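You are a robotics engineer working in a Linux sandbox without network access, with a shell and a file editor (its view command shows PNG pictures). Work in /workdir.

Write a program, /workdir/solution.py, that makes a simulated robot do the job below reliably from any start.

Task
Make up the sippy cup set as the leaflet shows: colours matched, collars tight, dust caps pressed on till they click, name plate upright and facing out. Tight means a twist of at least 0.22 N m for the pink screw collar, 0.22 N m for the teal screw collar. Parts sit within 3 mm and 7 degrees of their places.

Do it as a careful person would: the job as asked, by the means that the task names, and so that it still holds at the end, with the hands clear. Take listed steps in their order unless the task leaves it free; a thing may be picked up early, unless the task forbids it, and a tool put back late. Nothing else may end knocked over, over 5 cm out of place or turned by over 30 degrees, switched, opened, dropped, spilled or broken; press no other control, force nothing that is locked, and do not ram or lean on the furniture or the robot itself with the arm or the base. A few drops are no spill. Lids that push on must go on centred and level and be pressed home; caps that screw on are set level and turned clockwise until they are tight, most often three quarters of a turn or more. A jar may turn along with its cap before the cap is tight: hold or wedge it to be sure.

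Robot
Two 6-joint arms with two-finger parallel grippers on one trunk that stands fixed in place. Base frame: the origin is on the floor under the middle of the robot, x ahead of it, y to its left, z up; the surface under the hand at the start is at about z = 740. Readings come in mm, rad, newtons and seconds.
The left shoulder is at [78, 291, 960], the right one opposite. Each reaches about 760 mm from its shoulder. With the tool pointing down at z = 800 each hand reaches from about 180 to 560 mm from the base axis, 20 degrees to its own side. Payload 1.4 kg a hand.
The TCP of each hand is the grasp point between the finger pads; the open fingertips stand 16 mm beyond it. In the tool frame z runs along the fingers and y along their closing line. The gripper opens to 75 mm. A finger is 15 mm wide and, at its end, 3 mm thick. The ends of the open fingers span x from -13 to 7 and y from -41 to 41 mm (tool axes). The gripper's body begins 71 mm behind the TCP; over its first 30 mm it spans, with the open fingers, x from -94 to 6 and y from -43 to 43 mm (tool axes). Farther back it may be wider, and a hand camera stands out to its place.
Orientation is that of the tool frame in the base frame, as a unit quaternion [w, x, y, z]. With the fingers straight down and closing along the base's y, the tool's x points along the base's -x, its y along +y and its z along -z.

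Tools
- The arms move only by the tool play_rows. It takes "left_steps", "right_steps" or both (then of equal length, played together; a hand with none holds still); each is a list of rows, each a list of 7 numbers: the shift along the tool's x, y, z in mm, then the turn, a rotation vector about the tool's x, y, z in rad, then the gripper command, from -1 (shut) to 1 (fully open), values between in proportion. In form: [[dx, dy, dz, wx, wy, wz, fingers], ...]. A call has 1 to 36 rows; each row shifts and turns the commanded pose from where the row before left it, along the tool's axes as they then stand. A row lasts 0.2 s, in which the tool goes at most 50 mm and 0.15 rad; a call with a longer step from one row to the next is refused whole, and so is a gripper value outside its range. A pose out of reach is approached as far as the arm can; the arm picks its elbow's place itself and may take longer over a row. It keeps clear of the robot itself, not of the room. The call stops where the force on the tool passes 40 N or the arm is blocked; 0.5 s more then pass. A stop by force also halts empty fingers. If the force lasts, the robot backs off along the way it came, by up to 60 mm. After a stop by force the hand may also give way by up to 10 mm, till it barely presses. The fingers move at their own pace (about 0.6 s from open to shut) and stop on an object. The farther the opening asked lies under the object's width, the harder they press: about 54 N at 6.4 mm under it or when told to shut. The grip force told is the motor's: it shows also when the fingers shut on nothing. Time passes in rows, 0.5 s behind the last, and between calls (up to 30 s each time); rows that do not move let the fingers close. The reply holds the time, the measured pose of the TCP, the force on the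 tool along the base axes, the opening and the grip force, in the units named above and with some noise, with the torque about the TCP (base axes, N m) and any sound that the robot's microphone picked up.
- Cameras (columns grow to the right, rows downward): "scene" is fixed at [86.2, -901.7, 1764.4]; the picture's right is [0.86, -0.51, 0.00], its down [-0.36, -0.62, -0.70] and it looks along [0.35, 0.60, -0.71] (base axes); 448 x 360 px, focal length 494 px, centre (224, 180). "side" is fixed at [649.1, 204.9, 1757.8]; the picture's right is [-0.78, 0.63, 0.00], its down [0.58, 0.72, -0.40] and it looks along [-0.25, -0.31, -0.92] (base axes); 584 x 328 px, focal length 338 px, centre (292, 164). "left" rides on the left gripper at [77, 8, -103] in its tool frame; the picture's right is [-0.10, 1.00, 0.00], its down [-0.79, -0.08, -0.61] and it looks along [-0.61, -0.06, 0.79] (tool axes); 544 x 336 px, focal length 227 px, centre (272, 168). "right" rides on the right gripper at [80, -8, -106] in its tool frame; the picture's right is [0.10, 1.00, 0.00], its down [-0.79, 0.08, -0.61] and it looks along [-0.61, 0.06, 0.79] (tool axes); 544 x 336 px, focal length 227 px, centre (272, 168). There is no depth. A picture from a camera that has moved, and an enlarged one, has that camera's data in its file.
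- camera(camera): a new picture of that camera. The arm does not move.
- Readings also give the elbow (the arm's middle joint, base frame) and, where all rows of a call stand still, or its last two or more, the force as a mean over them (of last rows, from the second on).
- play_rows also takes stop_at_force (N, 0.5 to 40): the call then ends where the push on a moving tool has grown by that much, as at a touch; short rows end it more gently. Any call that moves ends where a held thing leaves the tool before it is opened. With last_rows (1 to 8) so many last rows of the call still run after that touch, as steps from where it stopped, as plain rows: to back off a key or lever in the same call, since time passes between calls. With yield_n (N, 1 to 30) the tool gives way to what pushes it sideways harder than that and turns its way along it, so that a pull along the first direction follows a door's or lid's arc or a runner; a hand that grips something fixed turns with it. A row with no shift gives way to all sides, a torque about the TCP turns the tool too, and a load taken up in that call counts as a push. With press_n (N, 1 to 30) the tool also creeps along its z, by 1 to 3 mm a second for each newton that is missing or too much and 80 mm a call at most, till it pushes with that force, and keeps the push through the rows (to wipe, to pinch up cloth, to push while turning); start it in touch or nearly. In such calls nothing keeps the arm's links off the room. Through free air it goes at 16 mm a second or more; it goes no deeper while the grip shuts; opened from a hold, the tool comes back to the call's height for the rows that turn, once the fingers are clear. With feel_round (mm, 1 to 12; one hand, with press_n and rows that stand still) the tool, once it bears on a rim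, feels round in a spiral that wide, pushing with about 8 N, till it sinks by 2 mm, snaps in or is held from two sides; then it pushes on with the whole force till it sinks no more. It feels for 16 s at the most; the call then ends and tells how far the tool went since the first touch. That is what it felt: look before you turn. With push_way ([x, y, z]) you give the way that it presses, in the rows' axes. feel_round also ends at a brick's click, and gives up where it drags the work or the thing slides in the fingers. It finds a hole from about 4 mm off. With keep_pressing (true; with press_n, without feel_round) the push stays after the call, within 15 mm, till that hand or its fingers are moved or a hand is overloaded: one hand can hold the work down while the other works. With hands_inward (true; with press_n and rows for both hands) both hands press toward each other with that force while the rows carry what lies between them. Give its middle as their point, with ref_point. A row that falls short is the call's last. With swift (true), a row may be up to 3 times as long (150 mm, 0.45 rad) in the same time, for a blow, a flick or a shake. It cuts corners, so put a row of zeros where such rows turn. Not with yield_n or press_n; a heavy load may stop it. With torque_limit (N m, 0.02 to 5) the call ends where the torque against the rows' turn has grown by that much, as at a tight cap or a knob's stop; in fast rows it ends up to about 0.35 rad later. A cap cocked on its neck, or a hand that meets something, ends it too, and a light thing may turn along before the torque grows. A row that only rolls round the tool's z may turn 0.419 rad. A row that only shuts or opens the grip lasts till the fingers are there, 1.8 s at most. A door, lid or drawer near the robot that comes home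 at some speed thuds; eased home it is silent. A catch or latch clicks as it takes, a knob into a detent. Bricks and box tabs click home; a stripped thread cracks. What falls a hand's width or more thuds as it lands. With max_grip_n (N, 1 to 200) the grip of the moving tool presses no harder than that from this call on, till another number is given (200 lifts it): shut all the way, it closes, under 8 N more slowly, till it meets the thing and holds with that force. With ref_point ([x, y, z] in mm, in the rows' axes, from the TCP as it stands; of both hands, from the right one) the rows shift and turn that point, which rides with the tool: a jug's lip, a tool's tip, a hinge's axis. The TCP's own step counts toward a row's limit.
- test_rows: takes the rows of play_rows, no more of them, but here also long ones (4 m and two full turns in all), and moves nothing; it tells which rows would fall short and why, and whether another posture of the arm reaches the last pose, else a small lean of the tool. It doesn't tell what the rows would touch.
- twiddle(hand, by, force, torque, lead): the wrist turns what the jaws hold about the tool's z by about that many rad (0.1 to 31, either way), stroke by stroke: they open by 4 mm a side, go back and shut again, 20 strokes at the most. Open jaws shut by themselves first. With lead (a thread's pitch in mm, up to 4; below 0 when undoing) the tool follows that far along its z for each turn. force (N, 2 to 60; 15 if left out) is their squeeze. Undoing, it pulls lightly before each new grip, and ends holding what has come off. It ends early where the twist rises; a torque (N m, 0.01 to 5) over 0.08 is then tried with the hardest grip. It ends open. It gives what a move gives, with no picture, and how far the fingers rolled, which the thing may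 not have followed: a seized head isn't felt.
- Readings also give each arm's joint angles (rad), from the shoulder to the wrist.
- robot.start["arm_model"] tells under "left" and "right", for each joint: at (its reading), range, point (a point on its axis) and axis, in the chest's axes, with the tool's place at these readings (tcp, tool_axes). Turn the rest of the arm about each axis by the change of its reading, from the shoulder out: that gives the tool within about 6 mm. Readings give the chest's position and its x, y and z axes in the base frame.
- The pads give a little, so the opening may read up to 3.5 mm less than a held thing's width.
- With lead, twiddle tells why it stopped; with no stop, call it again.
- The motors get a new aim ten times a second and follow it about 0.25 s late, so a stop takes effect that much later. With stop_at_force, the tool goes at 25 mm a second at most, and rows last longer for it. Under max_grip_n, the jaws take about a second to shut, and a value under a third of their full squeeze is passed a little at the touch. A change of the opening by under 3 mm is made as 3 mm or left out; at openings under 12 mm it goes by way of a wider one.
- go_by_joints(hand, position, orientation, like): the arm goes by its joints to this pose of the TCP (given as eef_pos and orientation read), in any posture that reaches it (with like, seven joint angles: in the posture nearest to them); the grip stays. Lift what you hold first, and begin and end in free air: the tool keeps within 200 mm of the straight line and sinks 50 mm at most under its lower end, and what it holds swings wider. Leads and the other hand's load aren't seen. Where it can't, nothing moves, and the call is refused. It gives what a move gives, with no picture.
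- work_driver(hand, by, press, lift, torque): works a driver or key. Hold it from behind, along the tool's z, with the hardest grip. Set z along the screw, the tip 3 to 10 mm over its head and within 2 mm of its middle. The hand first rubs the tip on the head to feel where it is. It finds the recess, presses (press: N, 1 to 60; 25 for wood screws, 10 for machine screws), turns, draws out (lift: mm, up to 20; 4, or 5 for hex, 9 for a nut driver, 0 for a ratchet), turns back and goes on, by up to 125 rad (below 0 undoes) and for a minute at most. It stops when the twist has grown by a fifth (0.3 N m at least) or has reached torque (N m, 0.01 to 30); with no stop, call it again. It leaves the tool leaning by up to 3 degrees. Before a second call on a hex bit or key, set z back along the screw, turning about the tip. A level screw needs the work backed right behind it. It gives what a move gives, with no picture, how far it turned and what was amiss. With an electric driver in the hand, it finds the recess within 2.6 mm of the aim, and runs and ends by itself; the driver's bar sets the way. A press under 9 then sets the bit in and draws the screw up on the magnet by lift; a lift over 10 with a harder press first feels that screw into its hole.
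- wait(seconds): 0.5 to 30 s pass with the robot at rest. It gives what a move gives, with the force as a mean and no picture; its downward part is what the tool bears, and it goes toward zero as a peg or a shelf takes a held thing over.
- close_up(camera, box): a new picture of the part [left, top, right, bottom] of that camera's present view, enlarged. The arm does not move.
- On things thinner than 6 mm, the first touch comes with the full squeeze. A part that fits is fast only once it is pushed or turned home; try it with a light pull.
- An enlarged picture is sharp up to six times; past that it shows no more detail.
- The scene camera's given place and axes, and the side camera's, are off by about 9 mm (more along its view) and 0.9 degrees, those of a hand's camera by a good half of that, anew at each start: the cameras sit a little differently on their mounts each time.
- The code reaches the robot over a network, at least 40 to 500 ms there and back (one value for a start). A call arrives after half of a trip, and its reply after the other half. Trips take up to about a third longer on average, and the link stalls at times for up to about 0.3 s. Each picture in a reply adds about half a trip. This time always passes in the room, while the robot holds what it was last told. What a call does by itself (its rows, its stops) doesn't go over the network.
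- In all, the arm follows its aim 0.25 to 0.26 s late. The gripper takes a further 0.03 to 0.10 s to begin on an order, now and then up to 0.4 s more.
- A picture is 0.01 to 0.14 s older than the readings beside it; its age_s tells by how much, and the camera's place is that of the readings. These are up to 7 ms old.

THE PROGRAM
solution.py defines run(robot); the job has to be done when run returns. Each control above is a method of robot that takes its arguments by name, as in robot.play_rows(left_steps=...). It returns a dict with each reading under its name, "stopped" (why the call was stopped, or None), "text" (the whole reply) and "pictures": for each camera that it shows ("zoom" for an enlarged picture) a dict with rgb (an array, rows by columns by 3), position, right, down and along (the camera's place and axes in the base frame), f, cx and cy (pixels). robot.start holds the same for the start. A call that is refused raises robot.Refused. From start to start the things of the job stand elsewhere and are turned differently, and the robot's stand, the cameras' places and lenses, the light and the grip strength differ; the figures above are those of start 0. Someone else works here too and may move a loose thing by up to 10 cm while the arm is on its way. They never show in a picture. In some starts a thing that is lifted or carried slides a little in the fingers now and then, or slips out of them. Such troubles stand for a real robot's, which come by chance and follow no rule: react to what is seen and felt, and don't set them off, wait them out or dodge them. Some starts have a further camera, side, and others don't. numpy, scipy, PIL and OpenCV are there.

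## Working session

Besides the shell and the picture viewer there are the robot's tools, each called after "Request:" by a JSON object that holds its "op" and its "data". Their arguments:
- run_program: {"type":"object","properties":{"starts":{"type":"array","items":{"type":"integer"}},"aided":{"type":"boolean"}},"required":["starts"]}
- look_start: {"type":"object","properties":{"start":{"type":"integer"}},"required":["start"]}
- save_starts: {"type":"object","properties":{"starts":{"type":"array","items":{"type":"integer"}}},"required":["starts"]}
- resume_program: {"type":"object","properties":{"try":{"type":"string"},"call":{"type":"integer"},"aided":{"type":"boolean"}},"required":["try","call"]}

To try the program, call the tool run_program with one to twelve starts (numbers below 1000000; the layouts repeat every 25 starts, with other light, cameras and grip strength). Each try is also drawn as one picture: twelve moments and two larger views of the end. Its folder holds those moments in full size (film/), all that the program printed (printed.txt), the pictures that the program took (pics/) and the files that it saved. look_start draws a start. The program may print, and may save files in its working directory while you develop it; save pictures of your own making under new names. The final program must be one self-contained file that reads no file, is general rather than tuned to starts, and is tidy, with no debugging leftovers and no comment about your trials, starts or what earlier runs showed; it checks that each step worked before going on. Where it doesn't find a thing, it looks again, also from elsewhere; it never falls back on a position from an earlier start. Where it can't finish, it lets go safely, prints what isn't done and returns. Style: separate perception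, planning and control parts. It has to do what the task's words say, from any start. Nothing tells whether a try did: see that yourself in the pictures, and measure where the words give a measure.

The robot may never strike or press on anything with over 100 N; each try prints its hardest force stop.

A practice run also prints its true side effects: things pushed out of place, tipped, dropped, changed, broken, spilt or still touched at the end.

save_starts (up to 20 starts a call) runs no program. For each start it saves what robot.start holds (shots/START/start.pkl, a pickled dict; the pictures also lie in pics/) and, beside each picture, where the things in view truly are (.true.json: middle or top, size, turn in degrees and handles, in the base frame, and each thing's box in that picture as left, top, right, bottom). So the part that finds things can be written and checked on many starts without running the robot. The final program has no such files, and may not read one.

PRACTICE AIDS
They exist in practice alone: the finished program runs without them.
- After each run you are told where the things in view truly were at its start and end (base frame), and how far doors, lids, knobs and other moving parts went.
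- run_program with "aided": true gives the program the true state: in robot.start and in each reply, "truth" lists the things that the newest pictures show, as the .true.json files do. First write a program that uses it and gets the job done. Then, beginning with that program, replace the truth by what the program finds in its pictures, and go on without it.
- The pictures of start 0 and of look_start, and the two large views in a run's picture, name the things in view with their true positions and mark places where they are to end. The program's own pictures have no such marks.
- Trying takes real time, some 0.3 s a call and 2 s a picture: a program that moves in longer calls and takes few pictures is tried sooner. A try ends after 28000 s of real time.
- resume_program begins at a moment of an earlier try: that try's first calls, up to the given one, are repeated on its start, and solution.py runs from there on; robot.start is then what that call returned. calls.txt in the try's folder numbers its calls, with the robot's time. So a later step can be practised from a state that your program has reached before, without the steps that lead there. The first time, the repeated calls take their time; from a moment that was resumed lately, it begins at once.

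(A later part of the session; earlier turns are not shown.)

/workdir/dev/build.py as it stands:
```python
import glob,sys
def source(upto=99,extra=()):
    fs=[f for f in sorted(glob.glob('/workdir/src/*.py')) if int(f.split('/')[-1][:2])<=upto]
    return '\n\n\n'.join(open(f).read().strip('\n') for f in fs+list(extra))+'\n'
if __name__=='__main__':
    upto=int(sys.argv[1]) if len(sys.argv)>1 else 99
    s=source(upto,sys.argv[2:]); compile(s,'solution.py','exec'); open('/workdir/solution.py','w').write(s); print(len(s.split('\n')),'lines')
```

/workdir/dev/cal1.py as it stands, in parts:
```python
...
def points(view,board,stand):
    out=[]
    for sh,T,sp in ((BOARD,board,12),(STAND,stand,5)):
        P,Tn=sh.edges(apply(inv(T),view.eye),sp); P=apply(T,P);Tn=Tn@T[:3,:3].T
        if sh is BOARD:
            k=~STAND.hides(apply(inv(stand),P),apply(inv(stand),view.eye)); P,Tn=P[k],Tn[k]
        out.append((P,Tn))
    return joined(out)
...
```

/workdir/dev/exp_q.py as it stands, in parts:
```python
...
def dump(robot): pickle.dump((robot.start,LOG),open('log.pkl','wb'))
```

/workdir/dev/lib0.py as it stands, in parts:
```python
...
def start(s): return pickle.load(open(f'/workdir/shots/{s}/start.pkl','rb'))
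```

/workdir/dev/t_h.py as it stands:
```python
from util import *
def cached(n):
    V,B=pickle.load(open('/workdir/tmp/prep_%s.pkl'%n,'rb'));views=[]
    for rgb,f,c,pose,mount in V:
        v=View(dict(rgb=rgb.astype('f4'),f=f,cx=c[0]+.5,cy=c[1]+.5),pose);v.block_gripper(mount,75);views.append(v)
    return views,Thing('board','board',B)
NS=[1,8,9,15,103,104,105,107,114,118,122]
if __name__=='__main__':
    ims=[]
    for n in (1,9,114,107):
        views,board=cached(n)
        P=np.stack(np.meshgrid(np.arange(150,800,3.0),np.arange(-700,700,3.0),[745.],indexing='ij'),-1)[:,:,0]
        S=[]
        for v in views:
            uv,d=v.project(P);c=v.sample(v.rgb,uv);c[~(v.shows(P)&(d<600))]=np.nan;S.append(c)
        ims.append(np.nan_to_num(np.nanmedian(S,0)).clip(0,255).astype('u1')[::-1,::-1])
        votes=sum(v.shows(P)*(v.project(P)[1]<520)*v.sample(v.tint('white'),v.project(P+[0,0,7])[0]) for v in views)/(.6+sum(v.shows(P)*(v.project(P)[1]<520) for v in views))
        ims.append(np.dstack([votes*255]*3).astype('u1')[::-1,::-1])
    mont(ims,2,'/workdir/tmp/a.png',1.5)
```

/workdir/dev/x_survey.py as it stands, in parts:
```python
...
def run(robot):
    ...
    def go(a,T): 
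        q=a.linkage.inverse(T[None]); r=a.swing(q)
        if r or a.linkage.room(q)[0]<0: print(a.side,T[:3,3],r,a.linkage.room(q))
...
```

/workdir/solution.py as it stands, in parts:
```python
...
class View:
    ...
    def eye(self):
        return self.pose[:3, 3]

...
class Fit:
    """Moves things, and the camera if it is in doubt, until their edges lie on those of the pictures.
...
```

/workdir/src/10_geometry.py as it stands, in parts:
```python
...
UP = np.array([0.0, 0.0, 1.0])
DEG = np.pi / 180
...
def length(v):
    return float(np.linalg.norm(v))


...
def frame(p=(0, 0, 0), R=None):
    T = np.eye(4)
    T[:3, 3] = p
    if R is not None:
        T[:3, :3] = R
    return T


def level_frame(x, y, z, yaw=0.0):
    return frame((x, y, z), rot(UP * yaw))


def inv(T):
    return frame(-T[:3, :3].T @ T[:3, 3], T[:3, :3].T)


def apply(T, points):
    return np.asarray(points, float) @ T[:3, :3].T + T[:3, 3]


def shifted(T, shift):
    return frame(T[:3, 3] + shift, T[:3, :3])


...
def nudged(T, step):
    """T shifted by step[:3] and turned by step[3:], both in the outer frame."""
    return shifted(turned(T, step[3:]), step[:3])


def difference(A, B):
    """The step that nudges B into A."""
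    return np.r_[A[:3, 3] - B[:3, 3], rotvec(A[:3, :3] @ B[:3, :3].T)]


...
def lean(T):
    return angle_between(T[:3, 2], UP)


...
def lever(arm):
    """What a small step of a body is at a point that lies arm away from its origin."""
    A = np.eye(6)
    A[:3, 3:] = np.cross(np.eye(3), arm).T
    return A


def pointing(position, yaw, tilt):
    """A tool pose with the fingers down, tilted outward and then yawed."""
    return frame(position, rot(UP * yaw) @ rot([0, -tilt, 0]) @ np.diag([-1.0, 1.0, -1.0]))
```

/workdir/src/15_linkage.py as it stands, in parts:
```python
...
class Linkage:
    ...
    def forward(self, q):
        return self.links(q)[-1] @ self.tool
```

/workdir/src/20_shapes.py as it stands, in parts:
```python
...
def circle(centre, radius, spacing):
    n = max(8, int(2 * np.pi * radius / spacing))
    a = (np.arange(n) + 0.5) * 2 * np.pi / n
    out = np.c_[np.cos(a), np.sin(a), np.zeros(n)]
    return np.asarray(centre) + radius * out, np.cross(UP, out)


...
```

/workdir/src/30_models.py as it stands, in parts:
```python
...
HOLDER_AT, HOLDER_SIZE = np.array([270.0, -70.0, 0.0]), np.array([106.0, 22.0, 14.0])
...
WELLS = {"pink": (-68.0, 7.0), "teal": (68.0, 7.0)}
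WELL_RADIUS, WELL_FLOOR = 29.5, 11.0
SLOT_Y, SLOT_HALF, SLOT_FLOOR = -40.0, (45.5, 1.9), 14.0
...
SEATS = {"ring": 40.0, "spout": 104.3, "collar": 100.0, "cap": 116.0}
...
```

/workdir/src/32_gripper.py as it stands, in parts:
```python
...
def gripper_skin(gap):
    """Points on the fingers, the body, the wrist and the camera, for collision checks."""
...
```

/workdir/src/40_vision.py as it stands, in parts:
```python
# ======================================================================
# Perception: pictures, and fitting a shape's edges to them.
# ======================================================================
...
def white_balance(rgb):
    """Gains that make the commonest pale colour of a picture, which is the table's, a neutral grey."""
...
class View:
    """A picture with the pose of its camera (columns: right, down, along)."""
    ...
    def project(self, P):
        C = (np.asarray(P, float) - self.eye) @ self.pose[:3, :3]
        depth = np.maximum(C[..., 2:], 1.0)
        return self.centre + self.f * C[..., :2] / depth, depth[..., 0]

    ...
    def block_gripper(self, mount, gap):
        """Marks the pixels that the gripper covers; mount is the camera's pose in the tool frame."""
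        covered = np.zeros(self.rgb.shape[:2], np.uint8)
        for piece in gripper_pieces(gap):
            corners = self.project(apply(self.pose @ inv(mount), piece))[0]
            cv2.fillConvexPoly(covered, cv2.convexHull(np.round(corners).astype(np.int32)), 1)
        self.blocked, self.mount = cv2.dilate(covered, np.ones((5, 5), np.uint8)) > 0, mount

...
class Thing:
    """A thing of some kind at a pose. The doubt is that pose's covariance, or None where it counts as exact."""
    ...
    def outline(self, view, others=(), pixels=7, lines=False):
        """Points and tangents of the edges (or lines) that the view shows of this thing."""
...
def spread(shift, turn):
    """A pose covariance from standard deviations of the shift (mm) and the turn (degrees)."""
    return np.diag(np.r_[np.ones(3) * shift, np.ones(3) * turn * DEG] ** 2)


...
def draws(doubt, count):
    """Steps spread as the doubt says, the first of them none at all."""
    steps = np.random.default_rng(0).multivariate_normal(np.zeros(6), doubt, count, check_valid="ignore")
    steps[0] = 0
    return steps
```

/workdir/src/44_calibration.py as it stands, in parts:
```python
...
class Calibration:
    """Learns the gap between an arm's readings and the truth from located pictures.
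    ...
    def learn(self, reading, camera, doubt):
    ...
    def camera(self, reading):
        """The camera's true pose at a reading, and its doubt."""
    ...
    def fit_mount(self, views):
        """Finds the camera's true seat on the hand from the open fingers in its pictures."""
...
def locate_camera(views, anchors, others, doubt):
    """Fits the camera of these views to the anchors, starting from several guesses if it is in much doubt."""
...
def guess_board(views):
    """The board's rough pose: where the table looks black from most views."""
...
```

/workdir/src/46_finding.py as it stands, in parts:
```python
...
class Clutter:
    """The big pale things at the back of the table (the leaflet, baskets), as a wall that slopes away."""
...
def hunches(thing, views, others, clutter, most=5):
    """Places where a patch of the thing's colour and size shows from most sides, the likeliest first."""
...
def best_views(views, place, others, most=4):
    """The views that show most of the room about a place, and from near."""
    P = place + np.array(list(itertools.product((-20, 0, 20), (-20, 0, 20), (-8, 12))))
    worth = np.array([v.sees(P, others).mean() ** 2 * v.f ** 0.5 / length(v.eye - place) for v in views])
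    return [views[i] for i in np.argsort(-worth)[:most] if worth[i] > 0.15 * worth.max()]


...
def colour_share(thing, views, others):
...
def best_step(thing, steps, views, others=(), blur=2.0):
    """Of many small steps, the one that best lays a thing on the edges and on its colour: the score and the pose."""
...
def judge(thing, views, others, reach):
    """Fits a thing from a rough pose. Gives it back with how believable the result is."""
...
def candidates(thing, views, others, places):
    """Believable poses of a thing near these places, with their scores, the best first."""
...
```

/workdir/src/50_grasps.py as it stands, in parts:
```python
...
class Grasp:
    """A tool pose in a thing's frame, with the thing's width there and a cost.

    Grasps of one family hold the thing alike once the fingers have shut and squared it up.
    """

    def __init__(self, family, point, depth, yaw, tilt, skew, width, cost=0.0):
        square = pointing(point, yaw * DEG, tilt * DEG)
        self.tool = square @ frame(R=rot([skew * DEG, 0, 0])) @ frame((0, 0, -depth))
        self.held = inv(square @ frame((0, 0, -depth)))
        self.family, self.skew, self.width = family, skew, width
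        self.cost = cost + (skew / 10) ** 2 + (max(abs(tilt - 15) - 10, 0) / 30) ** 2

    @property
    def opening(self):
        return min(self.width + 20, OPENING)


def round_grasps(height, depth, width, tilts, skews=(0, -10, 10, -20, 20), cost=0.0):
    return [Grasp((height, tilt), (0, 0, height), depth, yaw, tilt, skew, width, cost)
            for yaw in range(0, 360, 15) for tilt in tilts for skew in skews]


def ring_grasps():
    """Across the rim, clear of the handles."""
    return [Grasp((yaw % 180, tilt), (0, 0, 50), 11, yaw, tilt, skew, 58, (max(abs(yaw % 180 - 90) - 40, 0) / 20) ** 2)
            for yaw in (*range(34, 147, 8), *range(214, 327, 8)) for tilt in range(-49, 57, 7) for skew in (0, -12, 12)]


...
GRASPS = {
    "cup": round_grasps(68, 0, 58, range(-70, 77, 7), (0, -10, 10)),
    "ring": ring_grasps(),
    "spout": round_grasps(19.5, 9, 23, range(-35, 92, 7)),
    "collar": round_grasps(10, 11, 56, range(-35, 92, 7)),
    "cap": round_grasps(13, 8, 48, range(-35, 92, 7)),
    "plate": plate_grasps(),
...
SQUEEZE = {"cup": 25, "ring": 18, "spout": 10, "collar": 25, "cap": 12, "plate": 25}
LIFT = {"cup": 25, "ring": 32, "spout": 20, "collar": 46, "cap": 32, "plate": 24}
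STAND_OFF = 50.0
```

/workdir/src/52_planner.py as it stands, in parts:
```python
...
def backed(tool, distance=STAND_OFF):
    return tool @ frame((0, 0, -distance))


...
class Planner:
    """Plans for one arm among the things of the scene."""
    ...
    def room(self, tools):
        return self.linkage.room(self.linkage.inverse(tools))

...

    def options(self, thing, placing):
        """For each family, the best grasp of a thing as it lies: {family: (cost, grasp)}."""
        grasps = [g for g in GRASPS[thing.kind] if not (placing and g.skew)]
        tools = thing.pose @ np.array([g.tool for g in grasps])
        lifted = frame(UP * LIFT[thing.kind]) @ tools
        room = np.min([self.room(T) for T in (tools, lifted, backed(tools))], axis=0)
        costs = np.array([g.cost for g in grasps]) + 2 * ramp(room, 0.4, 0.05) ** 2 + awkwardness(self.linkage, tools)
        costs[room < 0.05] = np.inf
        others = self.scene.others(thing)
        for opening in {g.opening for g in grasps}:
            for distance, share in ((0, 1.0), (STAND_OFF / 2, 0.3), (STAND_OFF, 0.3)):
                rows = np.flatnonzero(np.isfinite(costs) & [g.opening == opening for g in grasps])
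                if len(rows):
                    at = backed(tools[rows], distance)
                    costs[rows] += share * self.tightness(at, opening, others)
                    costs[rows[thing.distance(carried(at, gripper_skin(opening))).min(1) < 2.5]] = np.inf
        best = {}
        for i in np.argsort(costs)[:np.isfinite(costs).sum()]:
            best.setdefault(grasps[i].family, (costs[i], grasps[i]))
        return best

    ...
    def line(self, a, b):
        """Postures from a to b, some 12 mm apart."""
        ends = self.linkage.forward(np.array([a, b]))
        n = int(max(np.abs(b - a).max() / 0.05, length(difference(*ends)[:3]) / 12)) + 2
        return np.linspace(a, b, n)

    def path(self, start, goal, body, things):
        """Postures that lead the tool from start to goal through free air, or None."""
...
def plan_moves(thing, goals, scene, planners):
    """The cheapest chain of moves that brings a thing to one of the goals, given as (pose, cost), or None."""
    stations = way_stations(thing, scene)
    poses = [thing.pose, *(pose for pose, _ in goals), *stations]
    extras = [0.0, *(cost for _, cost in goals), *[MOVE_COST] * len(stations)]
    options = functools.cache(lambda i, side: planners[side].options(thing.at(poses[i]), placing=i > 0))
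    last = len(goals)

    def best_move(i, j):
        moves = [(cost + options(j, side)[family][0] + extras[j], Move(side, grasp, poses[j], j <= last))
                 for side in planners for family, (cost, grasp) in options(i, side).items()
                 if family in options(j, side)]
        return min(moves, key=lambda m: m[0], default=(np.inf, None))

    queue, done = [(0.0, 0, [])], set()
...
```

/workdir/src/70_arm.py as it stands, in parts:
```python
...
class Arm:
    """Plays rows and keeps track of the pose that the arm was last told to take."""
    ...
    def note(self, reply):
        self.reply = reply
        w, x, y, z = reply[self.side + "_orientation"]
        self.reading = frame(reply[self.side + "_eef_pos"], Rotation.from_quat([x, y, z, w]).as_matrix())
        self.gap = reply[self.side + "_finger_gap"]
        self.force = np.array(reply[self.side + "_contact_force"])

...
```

```bash
cd /workdir && python3 - <<'E'
s=open('src/50_grasps.py').read()
a=s.index('def round_grasps');b=s.index('def ring_grasps')
s=s[:a]+'''def contact_height(toe, depth, tilt):
    """Where the pads meet a thing's axis when the fingertips reach down to the height toe."""
    return toe + (16 - depth) * abs(np.cos(tilt * DEG)) + 7 * abs(np.sin(tilt * DEG))


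def round_grasps(toe, depth, width, tilts, skews=(0, -10, 10, -20, 20)):
    return [Grasp((toe, tilt), (0, 0, contact_height(toe, depth, tilt)), depth, yaw, tilt, skew, width)
            for yaw in range(0, 360, 15) for tilt in tilts for skew in skews]


'''+s[b:]
s=s.replace('(0, 0, 50), 11, yaw, tilt, skew, 58, (max(abs(yaw % 180 - 90) - 40, 0) / 20) ** 2)','(0, 0, contact_height(43, 11, tilt)), 11, yaw, tilt, skew, 58,\n                  (max(abs(yaw % 180 - 90) - 40, 0) / 20) ** 2)')
s=s.replace('round_grasps(68, 0,','round_grasps(52, 0,').replace('round_grasps(19.5, 9,','round_grasps(11.6, 10,').replace('round_grasps(10, 11,','round_grasps(2.5, 11,').replace('round_grasps(13, 8,','round_grasps(3, 8,')
s=s.replace('- 10, 0) / 30) ** 2','- 10, 0) / 22) ** 2')
s=s.replace('STAND_OFF = 50.0','''# How high over its seat each kind is lined up for the last time, and how high it is let go.
ENTRY = {"cup": 17, "ring": 27, "spout": 9, "collar": 17, "cap": 9, "plate": 15}
DROP = {"cup": 0.5, "ring": 5.0, "spout": 0.7, "collar": 3.0, "cap": 1.0, "plate": 0.5}
STAND_OFF = 50.0''')
s=s.replace('''    @property
    def opening(self):
        return min(self.width + 20, OPENING)
''','''        self.opening = min(width + 20, OPENING)

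    def as_held(self, held, yaw):
        """This grasp for a thing that truly sits at held in the hand, with the thing turned by yaw."""
        other = copy.copy(self)
        other.held = held @ level_frame(0, 0, 0, yaw)
        other.tool, other.cost = inv(other.held), 0.0
        return other
''').replace('** 2\n\n        self.opening','** 2\n        self.opening')
open('src/50_grasps.py','w').write(s)
s=open('src/52_planner.py').read()
s=s.replace('''    def options(self, thing, placing):
        """For each family, the best grasp of a thing as it lies: {family: (cost, grasp)}."""
        grasps = [g for g in GRASPS[thing.kind] if not (placing and g.skew)]
''','''    def options(self, thing, grasps):
        """For each family, the best of these grasps of a thing as it lies: {family: (cost, grasp)}."""
''')
s=s.replace('''    options = functools.cache(lambda i, side: planners[side].options(thing.at(poses[i]), placing=i > 0))
''','''    grasps = GRASPS[thing.kind], [g for g in GRASPS[thing.kind] if not g.skew]
    options = functools.cache(lambda i, side: planners[side].options(thing.at(poses[i]), grasps[i > 0]))
''')
open('src/52_planner.py','w').write(s)
E
cat > src/48_scene.py <<'E'
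# ======================================================================
# Perception: all that is known about the table.
# ======================================================================

COLOURS = ("pink", "teal")
BELIEVABLE = 0.24


def kit():
    """The things to find, the big ones first because they hide the others."""
    things = [Thing("stand", "stand", colour="wood")]
    things += [Thing(f"block {n}", "block", colour="wood") for n in (1, 2)]
    for kind, shade in (("cup", "pale "), ("ring", ""), ("collar", ""), ("cap", "pale ")):
        things += [Thing(f"{colour} {kind}", kind, colour=shade + colour) for colour in COLOURS]
    things += [Thing(f"spout {n}", "spout", colour="white") for n in (1, 2)]
    return things + [Thing("plate", "plate", colour="purple")]


class Scene:
    """The things whose place is known, by name."""

    def __init__(self):
        self.things, self.clutter = {}, None

    def others(self, *things):
        names = [thing.name for thing in things]
        return [other for other in self.things.values() if other.name not in names]

    def put(self, thing):
        self.things[thing.name] = thing
        return thing

    def likely_poses(self, thing):
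        """Poses worth trying before a search: where the thing was, and where the kit keeps it."""
        poses = [self.things[thing.name].pose] if thing.name in self.things else []
        if thing.kind == "plate":
            poses += [self.things["board"].pose @ level_frame(*HOLDER_AT, yaw) for yaw in (0, np.pi)]
        return poses

    def find(self, thing, views, places=None):
        """Looks for a thing in located pictures and notes it. Tells whether it was there."""
        others = self.others(thing)
        found = []
        for pose in self.likely_poses(thing):
            near = best_views(views, thing.at(pose).middle, others)
            if near:
                found.append(judge(thing.at(pose), near, others, 3))
        if max((score for score, _ in found), default=0) < 1.5 * BELIEVABLE:
            if places is None:
                places = list(hunches(thing, views, others, self.clutter))
                if thing.kind == "block":
                    places += list(hunches(Thing("ring", "ring", colour="teal"), views, others, self.clutter, 3))
            found += candidates(thing, views, others, places)
        score, best = max(found, key=lambda entry: entry[0], default=(0, None))
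        if score > BELIEVABLE:
            self.put(best)
        return score > BELIEVABLE
E
cat > src/72_hand.py <<'E'
# ======================================================================
# Control: a hand with its camera, moved by where it truly is.
# ======================================================================

class Mishap(Exception):
    """A step did not go as planned; the job takes stock and tries again."""


class Lost(Mishap):
    """A thing is not where it was."""


class Hand:
    """An arm, its gripper and its camera. A held thing has its pose in the tool frame."""

    def __init__(self, robot, side, scene):
        self.robot, self.side, self.scene = robot, side, scene
        self.sign = 1 if side == "left" else -1
        self.arm = Arm(robot, side)
        told_mount = inv(self.arm.reading) @ View(robot.start["pictures"][side]).pose
        self.calibration = Calibration(self.arm.linkage, told_mount)
        self.planner = Planner(self.arm.linkage, scene)
        self.balance, self.held = 1.0, None
        self.fix = np.eye(4)

    @property
    def tool(self):
        return self.fix @ self.calibration.tool(self.arm.reading)

    @property
    def load(self):
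        """The held thing as it lies in the room."""
        return self.held.at(self.tool @ self.held.pose)

    # ---- seeing

    def picture(self):
        """The camera's raw picture; the arm's reading is brought up to date with it."""
        picture = self.robot.camera(camera=self.side)["pictures"][self.side]
        self.arm.reading = View(picture).pose @ inv(self.calibration.told_mount)
        return picture

    def view(self, picture, pose):
        view = View(picture, pose, self.balance)
        view.block_gripper(self.calibration.mount, self.arm.gap)
        return view

    def locate(self, picture, reading):
        """Makes a view of a picture by finding its camera from the board."""
        prior, doubt = self.calibration.camera(reading)
        view = self.view(picture, prior)
        others = self.scene.others() + ([self.load] if self.held else [])
        fit = locate_camera([view], [self.scene.things["board"]], others, doubt)
        return view, fit.doubt()

    def close_up(self, view, P):
        """An enlarged view of these points."""
        uv = view.project(P)[0]
        middle, half = (uv.min(0) + uv.max(0)) / 2, np.maximum(np.ptp(uv, axis=0) / 2 + 14, 45)
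        middle = np.clip(middle, 30, view.size - 30)
        box = [int(v) for v in (*np.maximum(middle - half, 0), *np.minimum(middle + half, view.size))]
        return self.view(self.robot.close_up(camera=self.side, box=box)["pictures"]["zoom"], view.pose)

    def look(self, target=None):
        """Measures the camera, a target and the held thing together. Gives the views and how well the target fits."""
        view, doubt = self.locate(self.picture(), self.arm.reading)
        self.fix = view.pose @ inv(self.calibration.camera(self.arm.reading)[0])
        subjects = [thing for thing in (target, self.held and self.load) if thing]
        views = [self.close_up(view, np.vstack([thing.skin for thing in subjects])), view]
        if self.held:
            self.measure_held(views[0])
        score = 0.0
        if target:
            score, doubt = self.measure_target(target, views, doubt)
        self.calibration.learn(self.arm.reading, view.pose, doubt)
        self.fix = view.pose @ inv(self.calibration.camera(self.arm.reading)[0])
        return views, score

    def measure_held(self, view):
        """Fits the held thing, which may have slid or pivoted between the pads."""
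        view = copy.copy(view)
        view.pose = self.calibration.mount
        best = None
        for doubt, reach in ((self.held.doubt, 2), (spread((5, 1, 5), (3, 14, 3)), 5)):
            trial = self.held.at(self.held.pose, doubt)
            if reach > 2:
                trial.pose = best_step(trial, draws(doubt, 1500), [view])[1]
            quality = Fit([view], [trial]).run(reach).quality(trial)
            if best is None or quality > 1.15 * best[0]:
                best = quality, trial.pose
        self.held.pose, self.held_quality = best[1], best[0]

    def measure_target(self, target, views, camera_doubt):
        """Fits a thing near its known pose, and the camera with it. Gives the score and the camera's doubt."""
        others = self.scene.others(target) + ([self.load] if self.held else [])
        prior, board = views[1].pose, self.scene.things["board"]
        offset = lever(target.middle - views[1].eye)
        trial = target.at(target.pose, target.doubt + offset @ camera_doubt @ offset.T)
        trial.pose = best_step(trial, draws(trial.doubt, 600), views[:1], others, 1.5)[1]
        score = Fit(views[:1], [trial], others).run(2.5).quality(trial)
        if score < BELIEVABLE:
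            return score, camera_doubt
        trial.doubt = target.doubt
        fit = Fit(views, [trial, board], others, 4 * camera_doubt, prior)
        fit.priors[0] = target.pose, fit.priors[0][1]
        fit.run(1.5)
        target.pose = trial.pose
        return score, fit.doubt()

    # ---- moving

    def reading_for(self, tool):
        return self.calibration.reading(inv(self.fix) @ tool)

    def play(self, poses=(), **options):
        """Plays a move that should meet nothing."""
        stopped = self.arm.play(poses, **options)
        if self.held and self.arm.gap < self.width - max(2.0, self.width / 6) - 3.5 * (self.width > 10):
            self.held = None
            raise Lost("it slipped out of the fingers")
        if stopped:
            raise Mishap(f"the {self.side} arm was stopped: {stopped}")

    def glide(self, tool, pace=14.0, within=1.0):
        """Goes straight to a pose and settles on it."""
        wanted = self.reading_for(tool)
        for gain in (1.0, 0.8, 0.7, 0.6, 0.6):
            miss = difference(wanted, self.arm.reading)
            if length(miss[:3]) < within and length(miss[3:]) < within * DEG:
                return
            self.play([nudged(self.arm.aim, gain * miss)], pace=pace)

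    def body(self):
        """Points on the gripper and on what it holds, in the tool frame."""
        skin = gripper_skin(round(self.arm.gap))
        return np.vstack([skin, self.held.skin[::3]]) if self.held else skin

    def travel(self, tool, within=2.0):
        """Goes to a pose through free air."""
        things = self.scene.others(self.held) if self.held else self.scene.others()
        corners = self.planner.path(self.tool, tool, self.body(), things)
        if corners is None:
            raise Mishap("there is no free way")
        postures = np.vstack([self.planner.line(a, b)[::-2][::-1] for a, b in zip(corners, corners[1:])])
        self.fix = np.eye(4)
        sag = difference(self.arm.aim, self.arm.reading)[:3]
        self.play([shifted(self.reading_for(T), sag) for T in self.arm.linkage.forward(postures[1:])], pace=40.0)
        self.glide(tool, within=within)

    def park(self):
        self.travel(pointing((230, self.sign * 430, 1000), self.sign * 0.5, 0), within=15)

    def open(self, gap=OPENING):
        self.held = None
        self.arm.jaws = 2 * min(gap, OPENING) / OPENING - 1
        self.play(rest=2)

    def shut(self, force):
        self.arm.jaws = -1.0
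        self.play(rest=3, max_grip_n=force)

    # ---- handling

    def take(self, thing, grasp):
        """Goes to a thing, makes sure of where it lies, grips it and lifts it."""
        planned = thing.pose
        self.open(grasp.opening)
        self.travel(backed(planned @ grasp.tool))
        for distance in (14, 0):
            views, score = self.look(thing)
            if score < BELIEVABLE or colour_share(thing, views[:1], self.scene.others()) < 0.15:
                if not self.scene.find(thing, views, [thing.middle]):
                    raise Lost(f"the {thing.name} is not where it was")
                raise Mishap(f"the {thing.name} lies differently")
            if length(difference(thing.pose @ grasp.tool, planned @ grasp.tool)[:3]) > 8:
                raise Mishap(f"the {thing.name} lies differently")
            self.glide(backed(thing.pose @ grasp.tool, distance), within=0.7)
        was = inv(self.tool) @ thing.pose
        self.shut(SQUEEZE[thing.kind])
        if not -4.5 < self.arm.gap - grasp.width < 4 or self.arm.gap < 1:
            self.open(grasp.opening)
            self.glide(backed(self.tool), within=3)
            raise Lost(f"the fingers missed the {thing.name}")
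        slid = (was[:3, 3] - inv(grasp.tool)[:3, 3]) * [1, 0, 1]
        self.held = thing.at(shifted(grasp.held, slid), spread((1.5, 0.7, 1.5), (1.5 + abs(grasp.skew) / 3, 4, 1.5)))
        self.width, self.grasp = grasp.width, grasp
        self.glide(shifted(self.tool, UP * LIFT[thing.kind]), within=3)
        self.look()

    def line_up(self, anchor, seat, height, within):
        """Brings the held thing to a height over its seat, which is a pose in the anchor's frame."""
        for _ in range(4):
            if self.look(anchor)[1] < BELIEVABLE:
                raise Lost(f"the {anchor.name} is not where it was")
            wanted = shifted(anchor.pose @ seat, UP * height)
            miss = difference(wanted, self.load.pose)
            if length(miss[:2]) < within and abs(miss[2]) < 2 and length(miss[3:5]) < 1.5 * DEG:
                return
            self.glide(wanted @ inv(self.held.pose), within=0.6 * within)

    def lower(self, anchor, seat, height):
        """Lowers the held thing in short steps, keeping it over its seat."""
        wanted = self.reading_for(shifted(anchor.pose @ seat, UP * height) @ inv(self.held.pose))
        for _ in range(int((self.arm.reading[2, 3] - wanted[2, 3]) / 3) + 3):
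            miss = difference(wanted, self.arm.reading)
            if miss[2] > -0.4:
                return
            self.play([nudged(self.arm.aim, np.r_[0.6 * miss[:2], max(miss[2], -3), 0.5 * miss[3:]])])

    def bring(self, anchor, pose):
        """Carries the held thing over a pose and lines it up. Gives that pose in the anchor's frame."""
        kind = self.held.kind
        yaws = np.arange(0, 360, 5 if kind in ROUND else 180 if kind == "ring" else 360) * DEG
        best = self.planner.options(self.held.at(pose), [self.grasp.as_held(self.held.pose, yaw) for yaw in yaws])
        if not best:
            raise Mishap(f"the {self.held.name} cannot be set down as it is held")
        self.held.pose = best[self.grasp.family][1].held
        seat = inv(anchor.pose) @ pose
        self.travel(shifted(pose, UP * LIFT[kind]) @ inv(self.held.pose))
        self.line_up(anchor, seat, LIFT[kind], 1.5)
        self.lower(anchor, seat, ENTRY[kind])
        self.line_up(anchor, seat, ENTRY[kind], 0.6)
        return seat

    def let_go(self, pose):
        """Opens the fingers, backs off and looks where the thing has come to lie."""
        thing = self.scene.put(self.held.at(pose, spread(1.5, 3)))
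        self.open(self.grasp.opening)
        self.glide(backed(self.tool), within=3)
        if self.look(thing)[1] < BELIEVABLE:
            raise Lost(f"the {thing.name} is not where it was set down")
        return thing
E
cat > src/80_job.py <<'E'
# ======================================================================
# The job.
# ======================================================================

# Where each hand looks from: x, y to its own side, z, yaw to its own side and outward tilt in degrees.
LOOKOUTS = [(305, 250, 980, 0, 0), (305, 430, 980, 10, 0), (440, 420, 975, 5, 25),
            (440, 250, 975, 0, 25), (430, 70, 975, -10, 25), (305, 70, 980, -10, 3)]


class Job:
    def __init__(self, robot):
        self.scene = Scene()
        self.hands = {side: Hand(robot, side, self.scene) for side in ("right", "left")}
        self.planners = {side: hand.planner for side, hand in self.hands.items()}
        self.parked = set()

    def lookouts(self, hand):
        return [pointing((x, hand.sign * y, z), hand.sign * yaw * DEG, tilt * DEG) for x, y, z, yaw, tilt in LOOKOUTS]

    def use(self, side):
        """Gives a hand, with the other one out of its way."""
        for other in self.hands.values():
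            if other.side != side and other.side not in self.parked:
                other.park()
                self.parked.add(other.side)
        self.parked.discard(side)
        return self.hands[side]

    def first_survey(self):
        """Looks the table over with both hands, and learns the cameras and the board's place."""
        shots = {}
        for side in ("left", "right"):
            hand, shots[side] = self.use(side), []
            for pose in self.lookouts(hand):
                hand.travel(pose, within=25)
                shots[side].append((hand.picture(), hand.arm.reading))
            hand.balance = np.median([white_balance(picture["rgb"]) for picture, _ in shots[side]], axis=0)
            hand.calibration.fit_mount([View(picture, None, hand.balance) for picture, _ in shots[side]])
        rough = [self.hands[side].view(picture, None) for side in shots for picture, _ in shots[side]]
        self.scene.put(Thing("board", "board", guess_board(rough)))
        views = []
        for side in shots:
            for picture, reading in (shots[side][i] for i in (0, 1, 5, 3, 4, 2)):
                view, doubt = self.hands[side].locate(picture, reading)
                self.hands[side].calibration.learn(reading, view.pose, doubt)
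                views.append(view)
        self.scene.clutter = Clutter(views)
        for thing in kit():
            self.scene.find(thing, views)

    def survey(self):
        views = []
        for side in ("left", "right"):
            hand = self.use(side)
            for pose in self.lookouts(hand):
                hand.travel(pose, within=25)
                views.append(hand.locate(hand.picture(), hand.arm.reading)[0])
        for thing in kit():
            self.scene.find(thing, views)

    def seat(self, kind, colour):
        """What a part goes on, and the pose that it takes there."""
        stand = self.scene.things["stand"]
        if kind == "plate":
            return stand, stand.pose @ frame((0, SLOT_Y, SLOT_FLOOR))
        if kind == "cup":
            return stand, stand.pose @ frame((*WELLS[colour], WELL_FLOOR))
        cup = self.scene.things[f"{colour} cup"]
        return cup, frame(apply(cup.pose, UP * SEATS[kind]), stand.pose[:3, :3])

    def support(self, pose):
        """The block under a pose, if there is one."""
        blocks = [t for t in self.scene.others() if t.kind == "block" and length((t.pose - pose)[:2, 3]) < 10]
        return blocks[0] if blocks else None

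    def place(self, name, colour):
        for _ in range(6):
            thing = self.scene.things[name]
            anchor, pose = self.seat(thing.kind, colour)
            moves = plan_moves(thing, [(pose, 0)], self.scene, self.planners)
            if moves is None:
                return False
            move, hand = moves[0], self.use(moves[0].side)
            try:
                hand.take(thing, move.grasp)
                if move.final:
                    seat = hand.bring(anchor, move.pose)
                    hand.lower(anchor, seat, DROP[thing.kind])
                    hand.look(anchor)
                    hand.let_go(anchor.pose @ seat)
                    return True
                anchor = self.support(move.pose)
                if anchor:
                    seat = hand.bring(anchor, move.pose)
                else:
                    anchor, seat = hand.bring_free(move.pose)
                hand.lower(anchor, seat, 1.0)
                hand.let_go(anchor.pose @ seat)
            except Lost as mishap:
                print(mishap)
                self.survey()
            except Mishap as mishap:
                print(mishap)
                if hand.held:
                    raise
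        return False
E
python3 - <<'E'
import pickle
st,L=pickle.load(open('/workdir/runs/008_start0/log.pkl','rb'))
print([(l['pic']['rgb'].shape,round(l['pic']['f'])) for l in L[:8]]); print(st.keys())
E
head -30 runs/008_start0/calls.txt | cut -c1-200
```

```text
[((336, 544, 3), 227), ((336, 544, 3), 641), ((336, 544, 3), 690), ((336, 544, 3), 848), ((336, 544, 3), 1017), ((336, 544, 3), 978), ((336, 544, 3), 227), ((336, 544, 3), 720)]
dict_keys(['stopped', 'text', 'clock', 'left_eef_pos', 'left_orientation', 'left_contact_force', 'left_moment', 'left_finger_gap', 'left_grip_force', 'left_joint angles', 'left_elbow', 'right_eef_pos', 'right_orientation', 'right_contact_force', 'right_moment', 'right_finger_gap', 'right_grip_force', 'right_joint angles', 'right_elbow', 'chest position', 'chest axes', 'truth', 'pictures', 'arm_model'])
1 2.0 s play_rows
2 3.9 s play_rows
3 4.0 s camera
4 4.2 s close_up
5 4.4 s close_up
6 4.6 s close_up
7 4.8 s close_up
8 5.0 s close_up
9 6.7 s play_rows
10 6.9 s camera
11 7.1 s close_up
12 7.3 s close_up
13 7.5 s close_up
14 7.7 s close_up
15 7.9 s close_up
16 10.8 s play_rows
17 11.0 s camera
18 11.2 s close_up
19 11.4 s close_up
20 11.6 s close_up
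21 13.3 s play_rows
22 13.4 s camera
23 13.6 s close_up
24 13.8 s close_up
25 17.4 s play_rows
26 17.5 s camera
27 17.7 s close_up
28 19.6 s play_rows
29 19.8 s camera
30 20.0 s close_up
```

```bash
cd /workdir && python3 - <<'E'
s=open('src/72_hand.py').read()
s=s.replace('''    def look(self, target=None):
        """Measures the camera, a target and the held thing together. Gives the views and how well the target fits."""
''','''    def look(self, target=None, spot=None):
        """Measures the camera, the held thing and a target (near a spot). Gives the views and the target's score."""
''')
s=s.replace('''        subjects = [thing for thing in (target, self.held and self.load) if thing]
        views = [self.close_up(view, np.vstack([thing.skin for thing in subjects])), view]
''','''        P = [thing.skin for thing in (target, self.held and self.load) if thing]
        if target and spot is not None:
            P[0] = P[0][np.linalg.norm(P[0] - spot, axis=1) < 55]
        views = [self.close_up(view, np.vstack(P)), view]
''')
s=s.replace('''            if self.look(anchor)[1] < BELIEVABLE:
                raise Lost(f"the {anchor.name} is not where it was")
''','''            if anchor.kind == "board":
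                self.look()
            elif self.look(anchor, (anchor.pose @ seat)[:3, 3])[1] < BELIEVABLE:
                raise Lost(f"the {anchor.name} is not where it was")
''')
s=s.replace('''        self.line_up(anchor, seat, LIFT[kind], 1.5)
        self.lower(anchor, seat, ENTRY[kind])
        self.line_up(anchor, seat, ENTRY[kind], 0.6)
''','''        self.line_up(anchor, seat, LIFT[kind], 1.5)
        self.lower(anchor, seat, ENTRY[kind])
        self.line_up(anchor, seat, ENTRY[kind], 2.0 if anchor.kind == "board" else 0.6)
''')
open('src/72_hand.py','w').write(s)
s=open('src/80_job.py').read()
s=s.replace('''                anchor = self.support(move.pose)
                if anchor:
                    seat = hand.bring(anchor, move.pose)
                else:
                    anchor, seat = hand.bring_free(move.pose)
''','''                anchor = self.support(move.pose)
                seat = hand.bring(anchor, move.pose)
''').replace('return blocks[0] if blocks else None','return blocks[0] if blocks else self.scene.things["board"]').replace('"""The block under a pose, if there is one."""','"""The block under a pose, or else the board."""')
s=s.replace("hand.look(anchor)\n","hand.look(anchor, move.pose[:3, 3])\n")
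open('src/80_job.py','w').write(s)
s=open('src/48_scene.py').read()
s=s.replace("self.things, self.clutter = {}, None","self.things, self.clutter = {}, Clutter([])")
open('src/48_scene.py','w').write(s)
E
cat > dev/x_dbg.py <<'E'
import pickle,time,traceback,os,sys
np.set_printoptions(precision=1,suppress=True,linewidth=200)
LOGF=open('log.txt','w');PICS=[];CALLS=[0];TRUTH={}
def log(*a): print('[%d]'%CALLS[0],*a,file=LOGF,flush=True)
class Spy:
    def __init__(s,r): s.r=r;s.start=r.start;s.Refused=r.Refused
    def __getattr__(s,n):
        f=getattr(s.r,n)
        def g(**k):
            CALLS[0]+=1;o=f(**k)
            for t in o.get('truth') or []: TRUTH[t['name']+(str(round(t['centre'][1]/60)) if 'spout' in t['name'] or 'block' in t['name'] else '')]=t
            if n not in('camera','close_up'):
                sd='left' if 'left_steps' in k else 'right'
                extra=[l for l in o['text'].split('\n') if l and not l.startswith(('clock','left_','right_','chest','truth'))]
                log('   ',n,sd[0],len(k.get(sd+'_steps',[])),{a:b for a,b in k.items() if 'steps' not in a} or '',np.array(o[sd+'_eef_pos']),'F',np.array(o[sd+'_contact_force']),'M',o[sd+'_moment'],'gap',o[sd+'_finger_gap'],o[sd+'_grip_force'],o['stopped'] or '',' '.join(extra)[:400])
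            return o
        return g
def _draw(im,view,P,col):
    for u in view.project(P)[0]:
        if abs(u).max()<5000: cv2.circle(im,(int(u[0]*16),int(u[1]*16)),14,col,-1,cv2.LINE_AA,4)
def snap(hand,view,things,label):
    im=np.clip(view.rgb,0,255).astype('u1');others=hand.scene.others(*([hand.held] if hand.held else []))+([hand.load] if hand.held else [])
    for t,c in zip(things,((255,255,0),(255,0,0),(0,255,0),(0,255,0))):
        if t: _draw(im,view,t.outline(view,others,9)[0],c)
    cv2.putText(im,'%d %s'%(CALLS[0],label),(4,16),0,.5,(0,255,255),1);os.makedirs('dbg',exist_ok=True);cv2.imwrite('dbg/%04d.jpg'%CALLS[0],im[:,:,::-1])
def D(A,B): return difference(A,B)*[1,1,1,57.3,57.3,57.3]
_look=Hand.look
def look(self,target=None,spot=None):
    t0=self.tool;p0=target and target.pose;h0=self.held and self.held.pose
    views,score=_look(self,target,spot)
    log('look',self.side[0],target and target.name,'%.2f'%score,'dtool',D(self.tool,t0),'dtarget',target and D(target.pose,p0),target and target.pose[:3,3],'held',self.held and (round(self.held_quality,2),D(self.held.pose,h0)))
    snap(self,views[0],[target,self.held and self.load],'%s %.2f'%(target and target.name,score))
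    PICS.append(dict(call=CALLS[0],views=[(cv2.imencode('.png',np.clip(v.rgb,0,255).astype('u1'))[1],v.f,v.centre,v.pose) for v in views],mount=self.calibration.mount,gap=self.arm.gap,target=target and target.name,held=self.held and (self.held.name,self.held.kind,self.held.pose,self.held.colour,h0),things=[(t.name,t.kind,t.pose,t.doubt,t.colour) for t in self.scene.others()],p0=p0))
    return views,score
Hand.look=look
def _wrap(cls,name,fmt):
    f=getattr(cls,name)
    def g(self,*a,**k):
        log('>',name,fmt(self,*a));t0=time.time()
        try: return f(self,*a,**k)
        except Mishap as e: log('! ',name,e);raise
    setattr(cls,name,g)
_wrap(Hand,'take',lambda s,t,g:(s.side,t.name,g.family,g.skew,t.pose[:3,3],round(lean(t.pose)/DEG)))
_wrap(Hand,'line_up',lambda s,a,seat,h,w:(h,w))
_wrap(Hand,'lower',lambda s,a,seat,h:(h,'miss',D(shifted(a.pose@seat,UP*h),s.load.pose)))
_wrap(Hand,'let_go',lambda s,p:('miss',D(p,s.load.pose)))
_wrap(Hand,'travel',lambda s,T,*a:(s.side,T[:3,3]))
_find=Scene.find
def find(self,thing,views,places=None):
    ok=_find(self,thing,views,places);t=self.things.get(thing.name)
    log('find',thing.name,ok,t and t.pose[:3,3],t and round(lean(t.pose)/DEG));return ok
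Scene.find=find
def save_state(job,tag):
    S=dict(things=[(t.name,t.kind,t.pose,t.doubt,t.colour) for t in job.scene.others()],clutter=job.scene.clutter.outside,parked=job.parked,call=CALLS[0],hands={})
    for s,h in job.hands.items():
        c=h.calibration;S['hands'][s]=dict(balance=h.balance,told=c.told_mount,mount=c.mount,sights=c.sights,solver=c.solver,weights=c.weights,fix=h.fix,aim=h.arm.aim,jaws=h.arm.jaws)
    pickle.dump(S,open('state_%s.pkl'%tag.replace(' ','_'),'wb'));log('STATE',tag)
def load_state(robot,path,start):
    S=pickle.load(open(path,'rb'));now=robot.start;st=pickle.load(open(start,'rb'));robot.start=st;job=Job(robot);robot.start=now
    job.scene.things={a[0]:Thing(*a) for a in S['things']};job.scene.clutter.outside=S['clutter'];job.parked=S['parked'];CALLS[0]=S['call']
    o=robot.wait(seconds=0.5)
    for s,h in job.hands.items():
        d=S['hands'][s];c=h.calibration;h.balance=d['balance'];c.told_mount=d['told'];c.mount=d['mount'];c.sights=d['sights'];c.solver=d['solver'];c.weights=d['weights'];h.fix=d['fix'];h.arm.aim=d['aim'];h.arm.jaws=d['jaws'];h.arm.note(o)
    return job
def run(robot):
    robot=Spy(robot);t0=time.time()
    if 'arm_model' in robot.start: pickle.dump(robot.start,open('start.pkl','wb'))
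    try: main(robot)
    except Exception: log(traceback.format_exc());print(traceback.format_exc()[-600:])
    pickle.dump(PICS,open('looks.pkl','wb'));log('T',time.time()-t0,'cpu',time.process_time())
E
cat > dev/x_1.py <<'E'
def main(robot):
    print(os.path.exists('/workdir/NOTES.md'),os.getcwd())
    job=Job(robot);job.first_survey();save_state(job,'survey')
    for nm,c in (('pink cup','pink'),('teal cup','teal'),('teal ring','teal'),('pink ring','pink'),('spout 1','teal'),('spout 2','pink')):
        ok=job.place(nm,c);print(nm,ok);save_state(job,nm)
E
python3 dev/build.py 99 dev/x_dbg.py dev/x_1.py; cd dev; export OMP_NUM_THREADS=1 OPENBLAS_NUM_THREADS=1; (python3 t_plan.py 0 & python3 t_plan.py 1; wait)
```

```text
1927 lines
8 | pcup r28 | tcup r28 | trin r28 | prin r35 | pspo r49 | tspo r49 | pcol r21 | tcol r28 | p r20 | pcap r28 | tcap r28 T12
1 | pcup r28 | tcup r35 | trin r28 | prin l21,r28 | pspo l35,r28 | tspo l35,r28 | pcol r28 | tcol r28 | p r20 | pcap r42s-10 | tcap r21 T17
15 | pcup r28 | tcup r28 | trin r28 | prin r35 | pspo r35 | tspo r35 | pcol r28 | tcol r28 | p r20 | pcap r28 | tcap r28 T18
9 | pcup r35 | tcup NONE | trin r28 | prin l28,r28 | pspo l28,r28 | tspo l28,r28 | pcol r28 | tcol r28 | p r20 | pcap r35 | tcap r28 T13
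104 | pcup r28 | tcup r35 | trin r28 | prin l35s-12,r28 | pspo l28,r28 | tspo l28,r28 | pcol r28 | tcol r28 | p r20 | pcap r28 | tcap r28 T14
103 | pcup r49 | tcup r49 | trin r42 | prin l42 | pspo l49 | tspo l42,r28 | pcol r35 | tcol r28 | p r20 | pcap l49 | tcap r28 T18
107 | pcup r28 | tcup r28 | trin r28 | prin l28,r28 | pspo l28,r28 | tspo l28,r28 | pcol r28 | tcol r28 | p r20 | pcap r28 | tcap r14 T18
105 | pcup r35 | tcup r35 | trin r35 | prin NONE | pspo l42 | tspo l35,r28 | pcol r28 | tcol r28 | p r20 | pcap l49s10 | tcap r28 T16
118 | pcup r28 | tcup r28 | trin r28 | prin r28 | pspo l28,r28 | tspo l35,r28 | pcol r28 | tcol r28 | p r20 | pcap r28 | tcap r28 T12
114 | pcup r28 | tcup NONE | trin r28 | prin l56 | pspo r35 | tspo r35 | pcol r28 | tcol r28 | p r20 | pcap r49 | tcap r28 T16
122 | pcup r28 | tcup r28 | trin r28 | prin r49s12 | pspo r35 | tspo r42 | pcol r28 | tcol r28 | p r20 | pcap r28 | tcap r28 T19
```

Request:
{"op": "run_program", "data": {"starts": [0]}}

```text
start 0: the program ran to its end; ended at 198 s after 72 calls; force stops 0; side effects: cups spout pink is still touched; picture: runs/013_start0/film.png
truly, at the start (base frame, mm): bamboo gift stand middle [486.0, -315.0, 762.0], turned -90.0 degrees; pink sippy cup middle [460.0, -123.0, 804.0], turned -122.0 degrees; pink handle ring middle [311.0, 226.0, 770.0], turned 11.0 degrees; drinking spout middle [428.0, 285.0, 758.0], turned 126.0 degrees; teal sippy cup middle [493.0, -25.0, 804.0], turned -90.0 degrees; teal handle ring middle [373.0, 39.0, 779.0], turned -90.0 degrees; drinking spout middle [562.0, 231.0, 762.0], turned -21.0 degrees; name plate middle [365.0, -385.0, 772.0], turned -90.0 degrees; pink screw collar middle [373.0, -80.0, 759.0], turned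 90.0 degrees; pink dust cap middle [558.0, 89.0, 763.0], turned 143.0 degrees; teal screw collar middle [351.0, -151.0, 759.0], turned 4.0 degrees; teal dust cap middle [377.0, -276.0, 766.0], turned 78.0 degrees; wooden block middle [373.0, 187.0, 776.0], turned -90.0 degrees; wooden block middle [373.0, 39.0, 776.0], turned -90.0 degrees; black kit board middle [435.0, -115.0, 751.0], turned -90.0 degrees
truly, at the end (base frame, mm): bamboo gift stand middle [486.0, -315.0, 762.0], turned -90.0 degrees; pink sippy cup middle [460.0, -123.0, 804.0], turned -122.0 degrees; pink handle ring middle [311.0, 226.0, 770.0], turned 11.0 degrees; drinking spout middle [428.0, 285.0, 778.0], turned 126.0 degrees; teal sippy cup middle [493.0, -25.0, 804.0], turned -90.0 degrees; teal handle ring middle [373.0, 39.0, 779.0], turned -90.0 degrees; drinking spout middle [562.0, 231.0, 762.0], turned -21.0 degrees; name plate middle [365.0, -385.0, 772.0], turned -90.0 degrees; pink screw collar middle [373.0, -80.0, 759.0], turned 90.0 degrees; pink dust cap middle [558.0, 89.0, 763.0], turned 143.0 degrees; teal screw collar middle [351.0, -151.0, 759.0], turned 4.0 degrees; teal dust cap middle [377.0, -276.0, 766.0], turned 78.0 degrees; wooden block middle [373.0, 187.0, 776.0], turned -90.0 degrees; wooden block middle [373.0, 39.0, 776.0], turned -90.0 degrees; towel basket middle [635.0, 490.0, 775.0], turned -90.0 degrees; dishtowel middle [662.0, 477.0, 765.0], its own corners [[666.0, 606.0, 745.0], [593.0, 468.0, 747.0], [722.0, 361.0, 745.0], [726.0, 490.0, 761.0]], 22% lying open
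True /workdir/runs/013_start0
there is no free way
there is no free way
there is no free way
there is no free way
there is no free way
there is no free way
pink cup False
there is no free way
there is no free way
there is no free way
there is no free way
there is no free way
there is no free way
teal cup False
there is no free way
there is no free way
there is no free way
there is no free way
there is no free way
there is no free way
teal ring False
there is no free way
there is no free way
there is no free way
there is no free way
there is no free way
there is no free way
pink ring False
there is no free way
   ~~~~^^^^^^^
  File "solution.py", line 1926, in main
    ok=job.place(nm,c);print(nm,ok);save_state(job,nm)
  File "solution.py", line 1831, in place
    seat = hand.bring(anchor, move.pose)
  File "solution.py", line 1729, in bring
    self.travel(shifted(pose, UP * LIFT[kind]) @ inv(self.held.pose))
    ~~~~~~~~~~~^^^^^^^^^^^^^^^^^^^^^^^^^^^^^^^^^^^^^^^^^^^^^^^^^^^^^^
  File "solution.py", line 1889, in g
    try: return f(self,*a,**k)
                ~^^^^^^^^^^^^^
  File "solution.py", line 1651, in travel
    raise Mishap("there is no free way")
<run_path>.Mishap: there is no free way
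```

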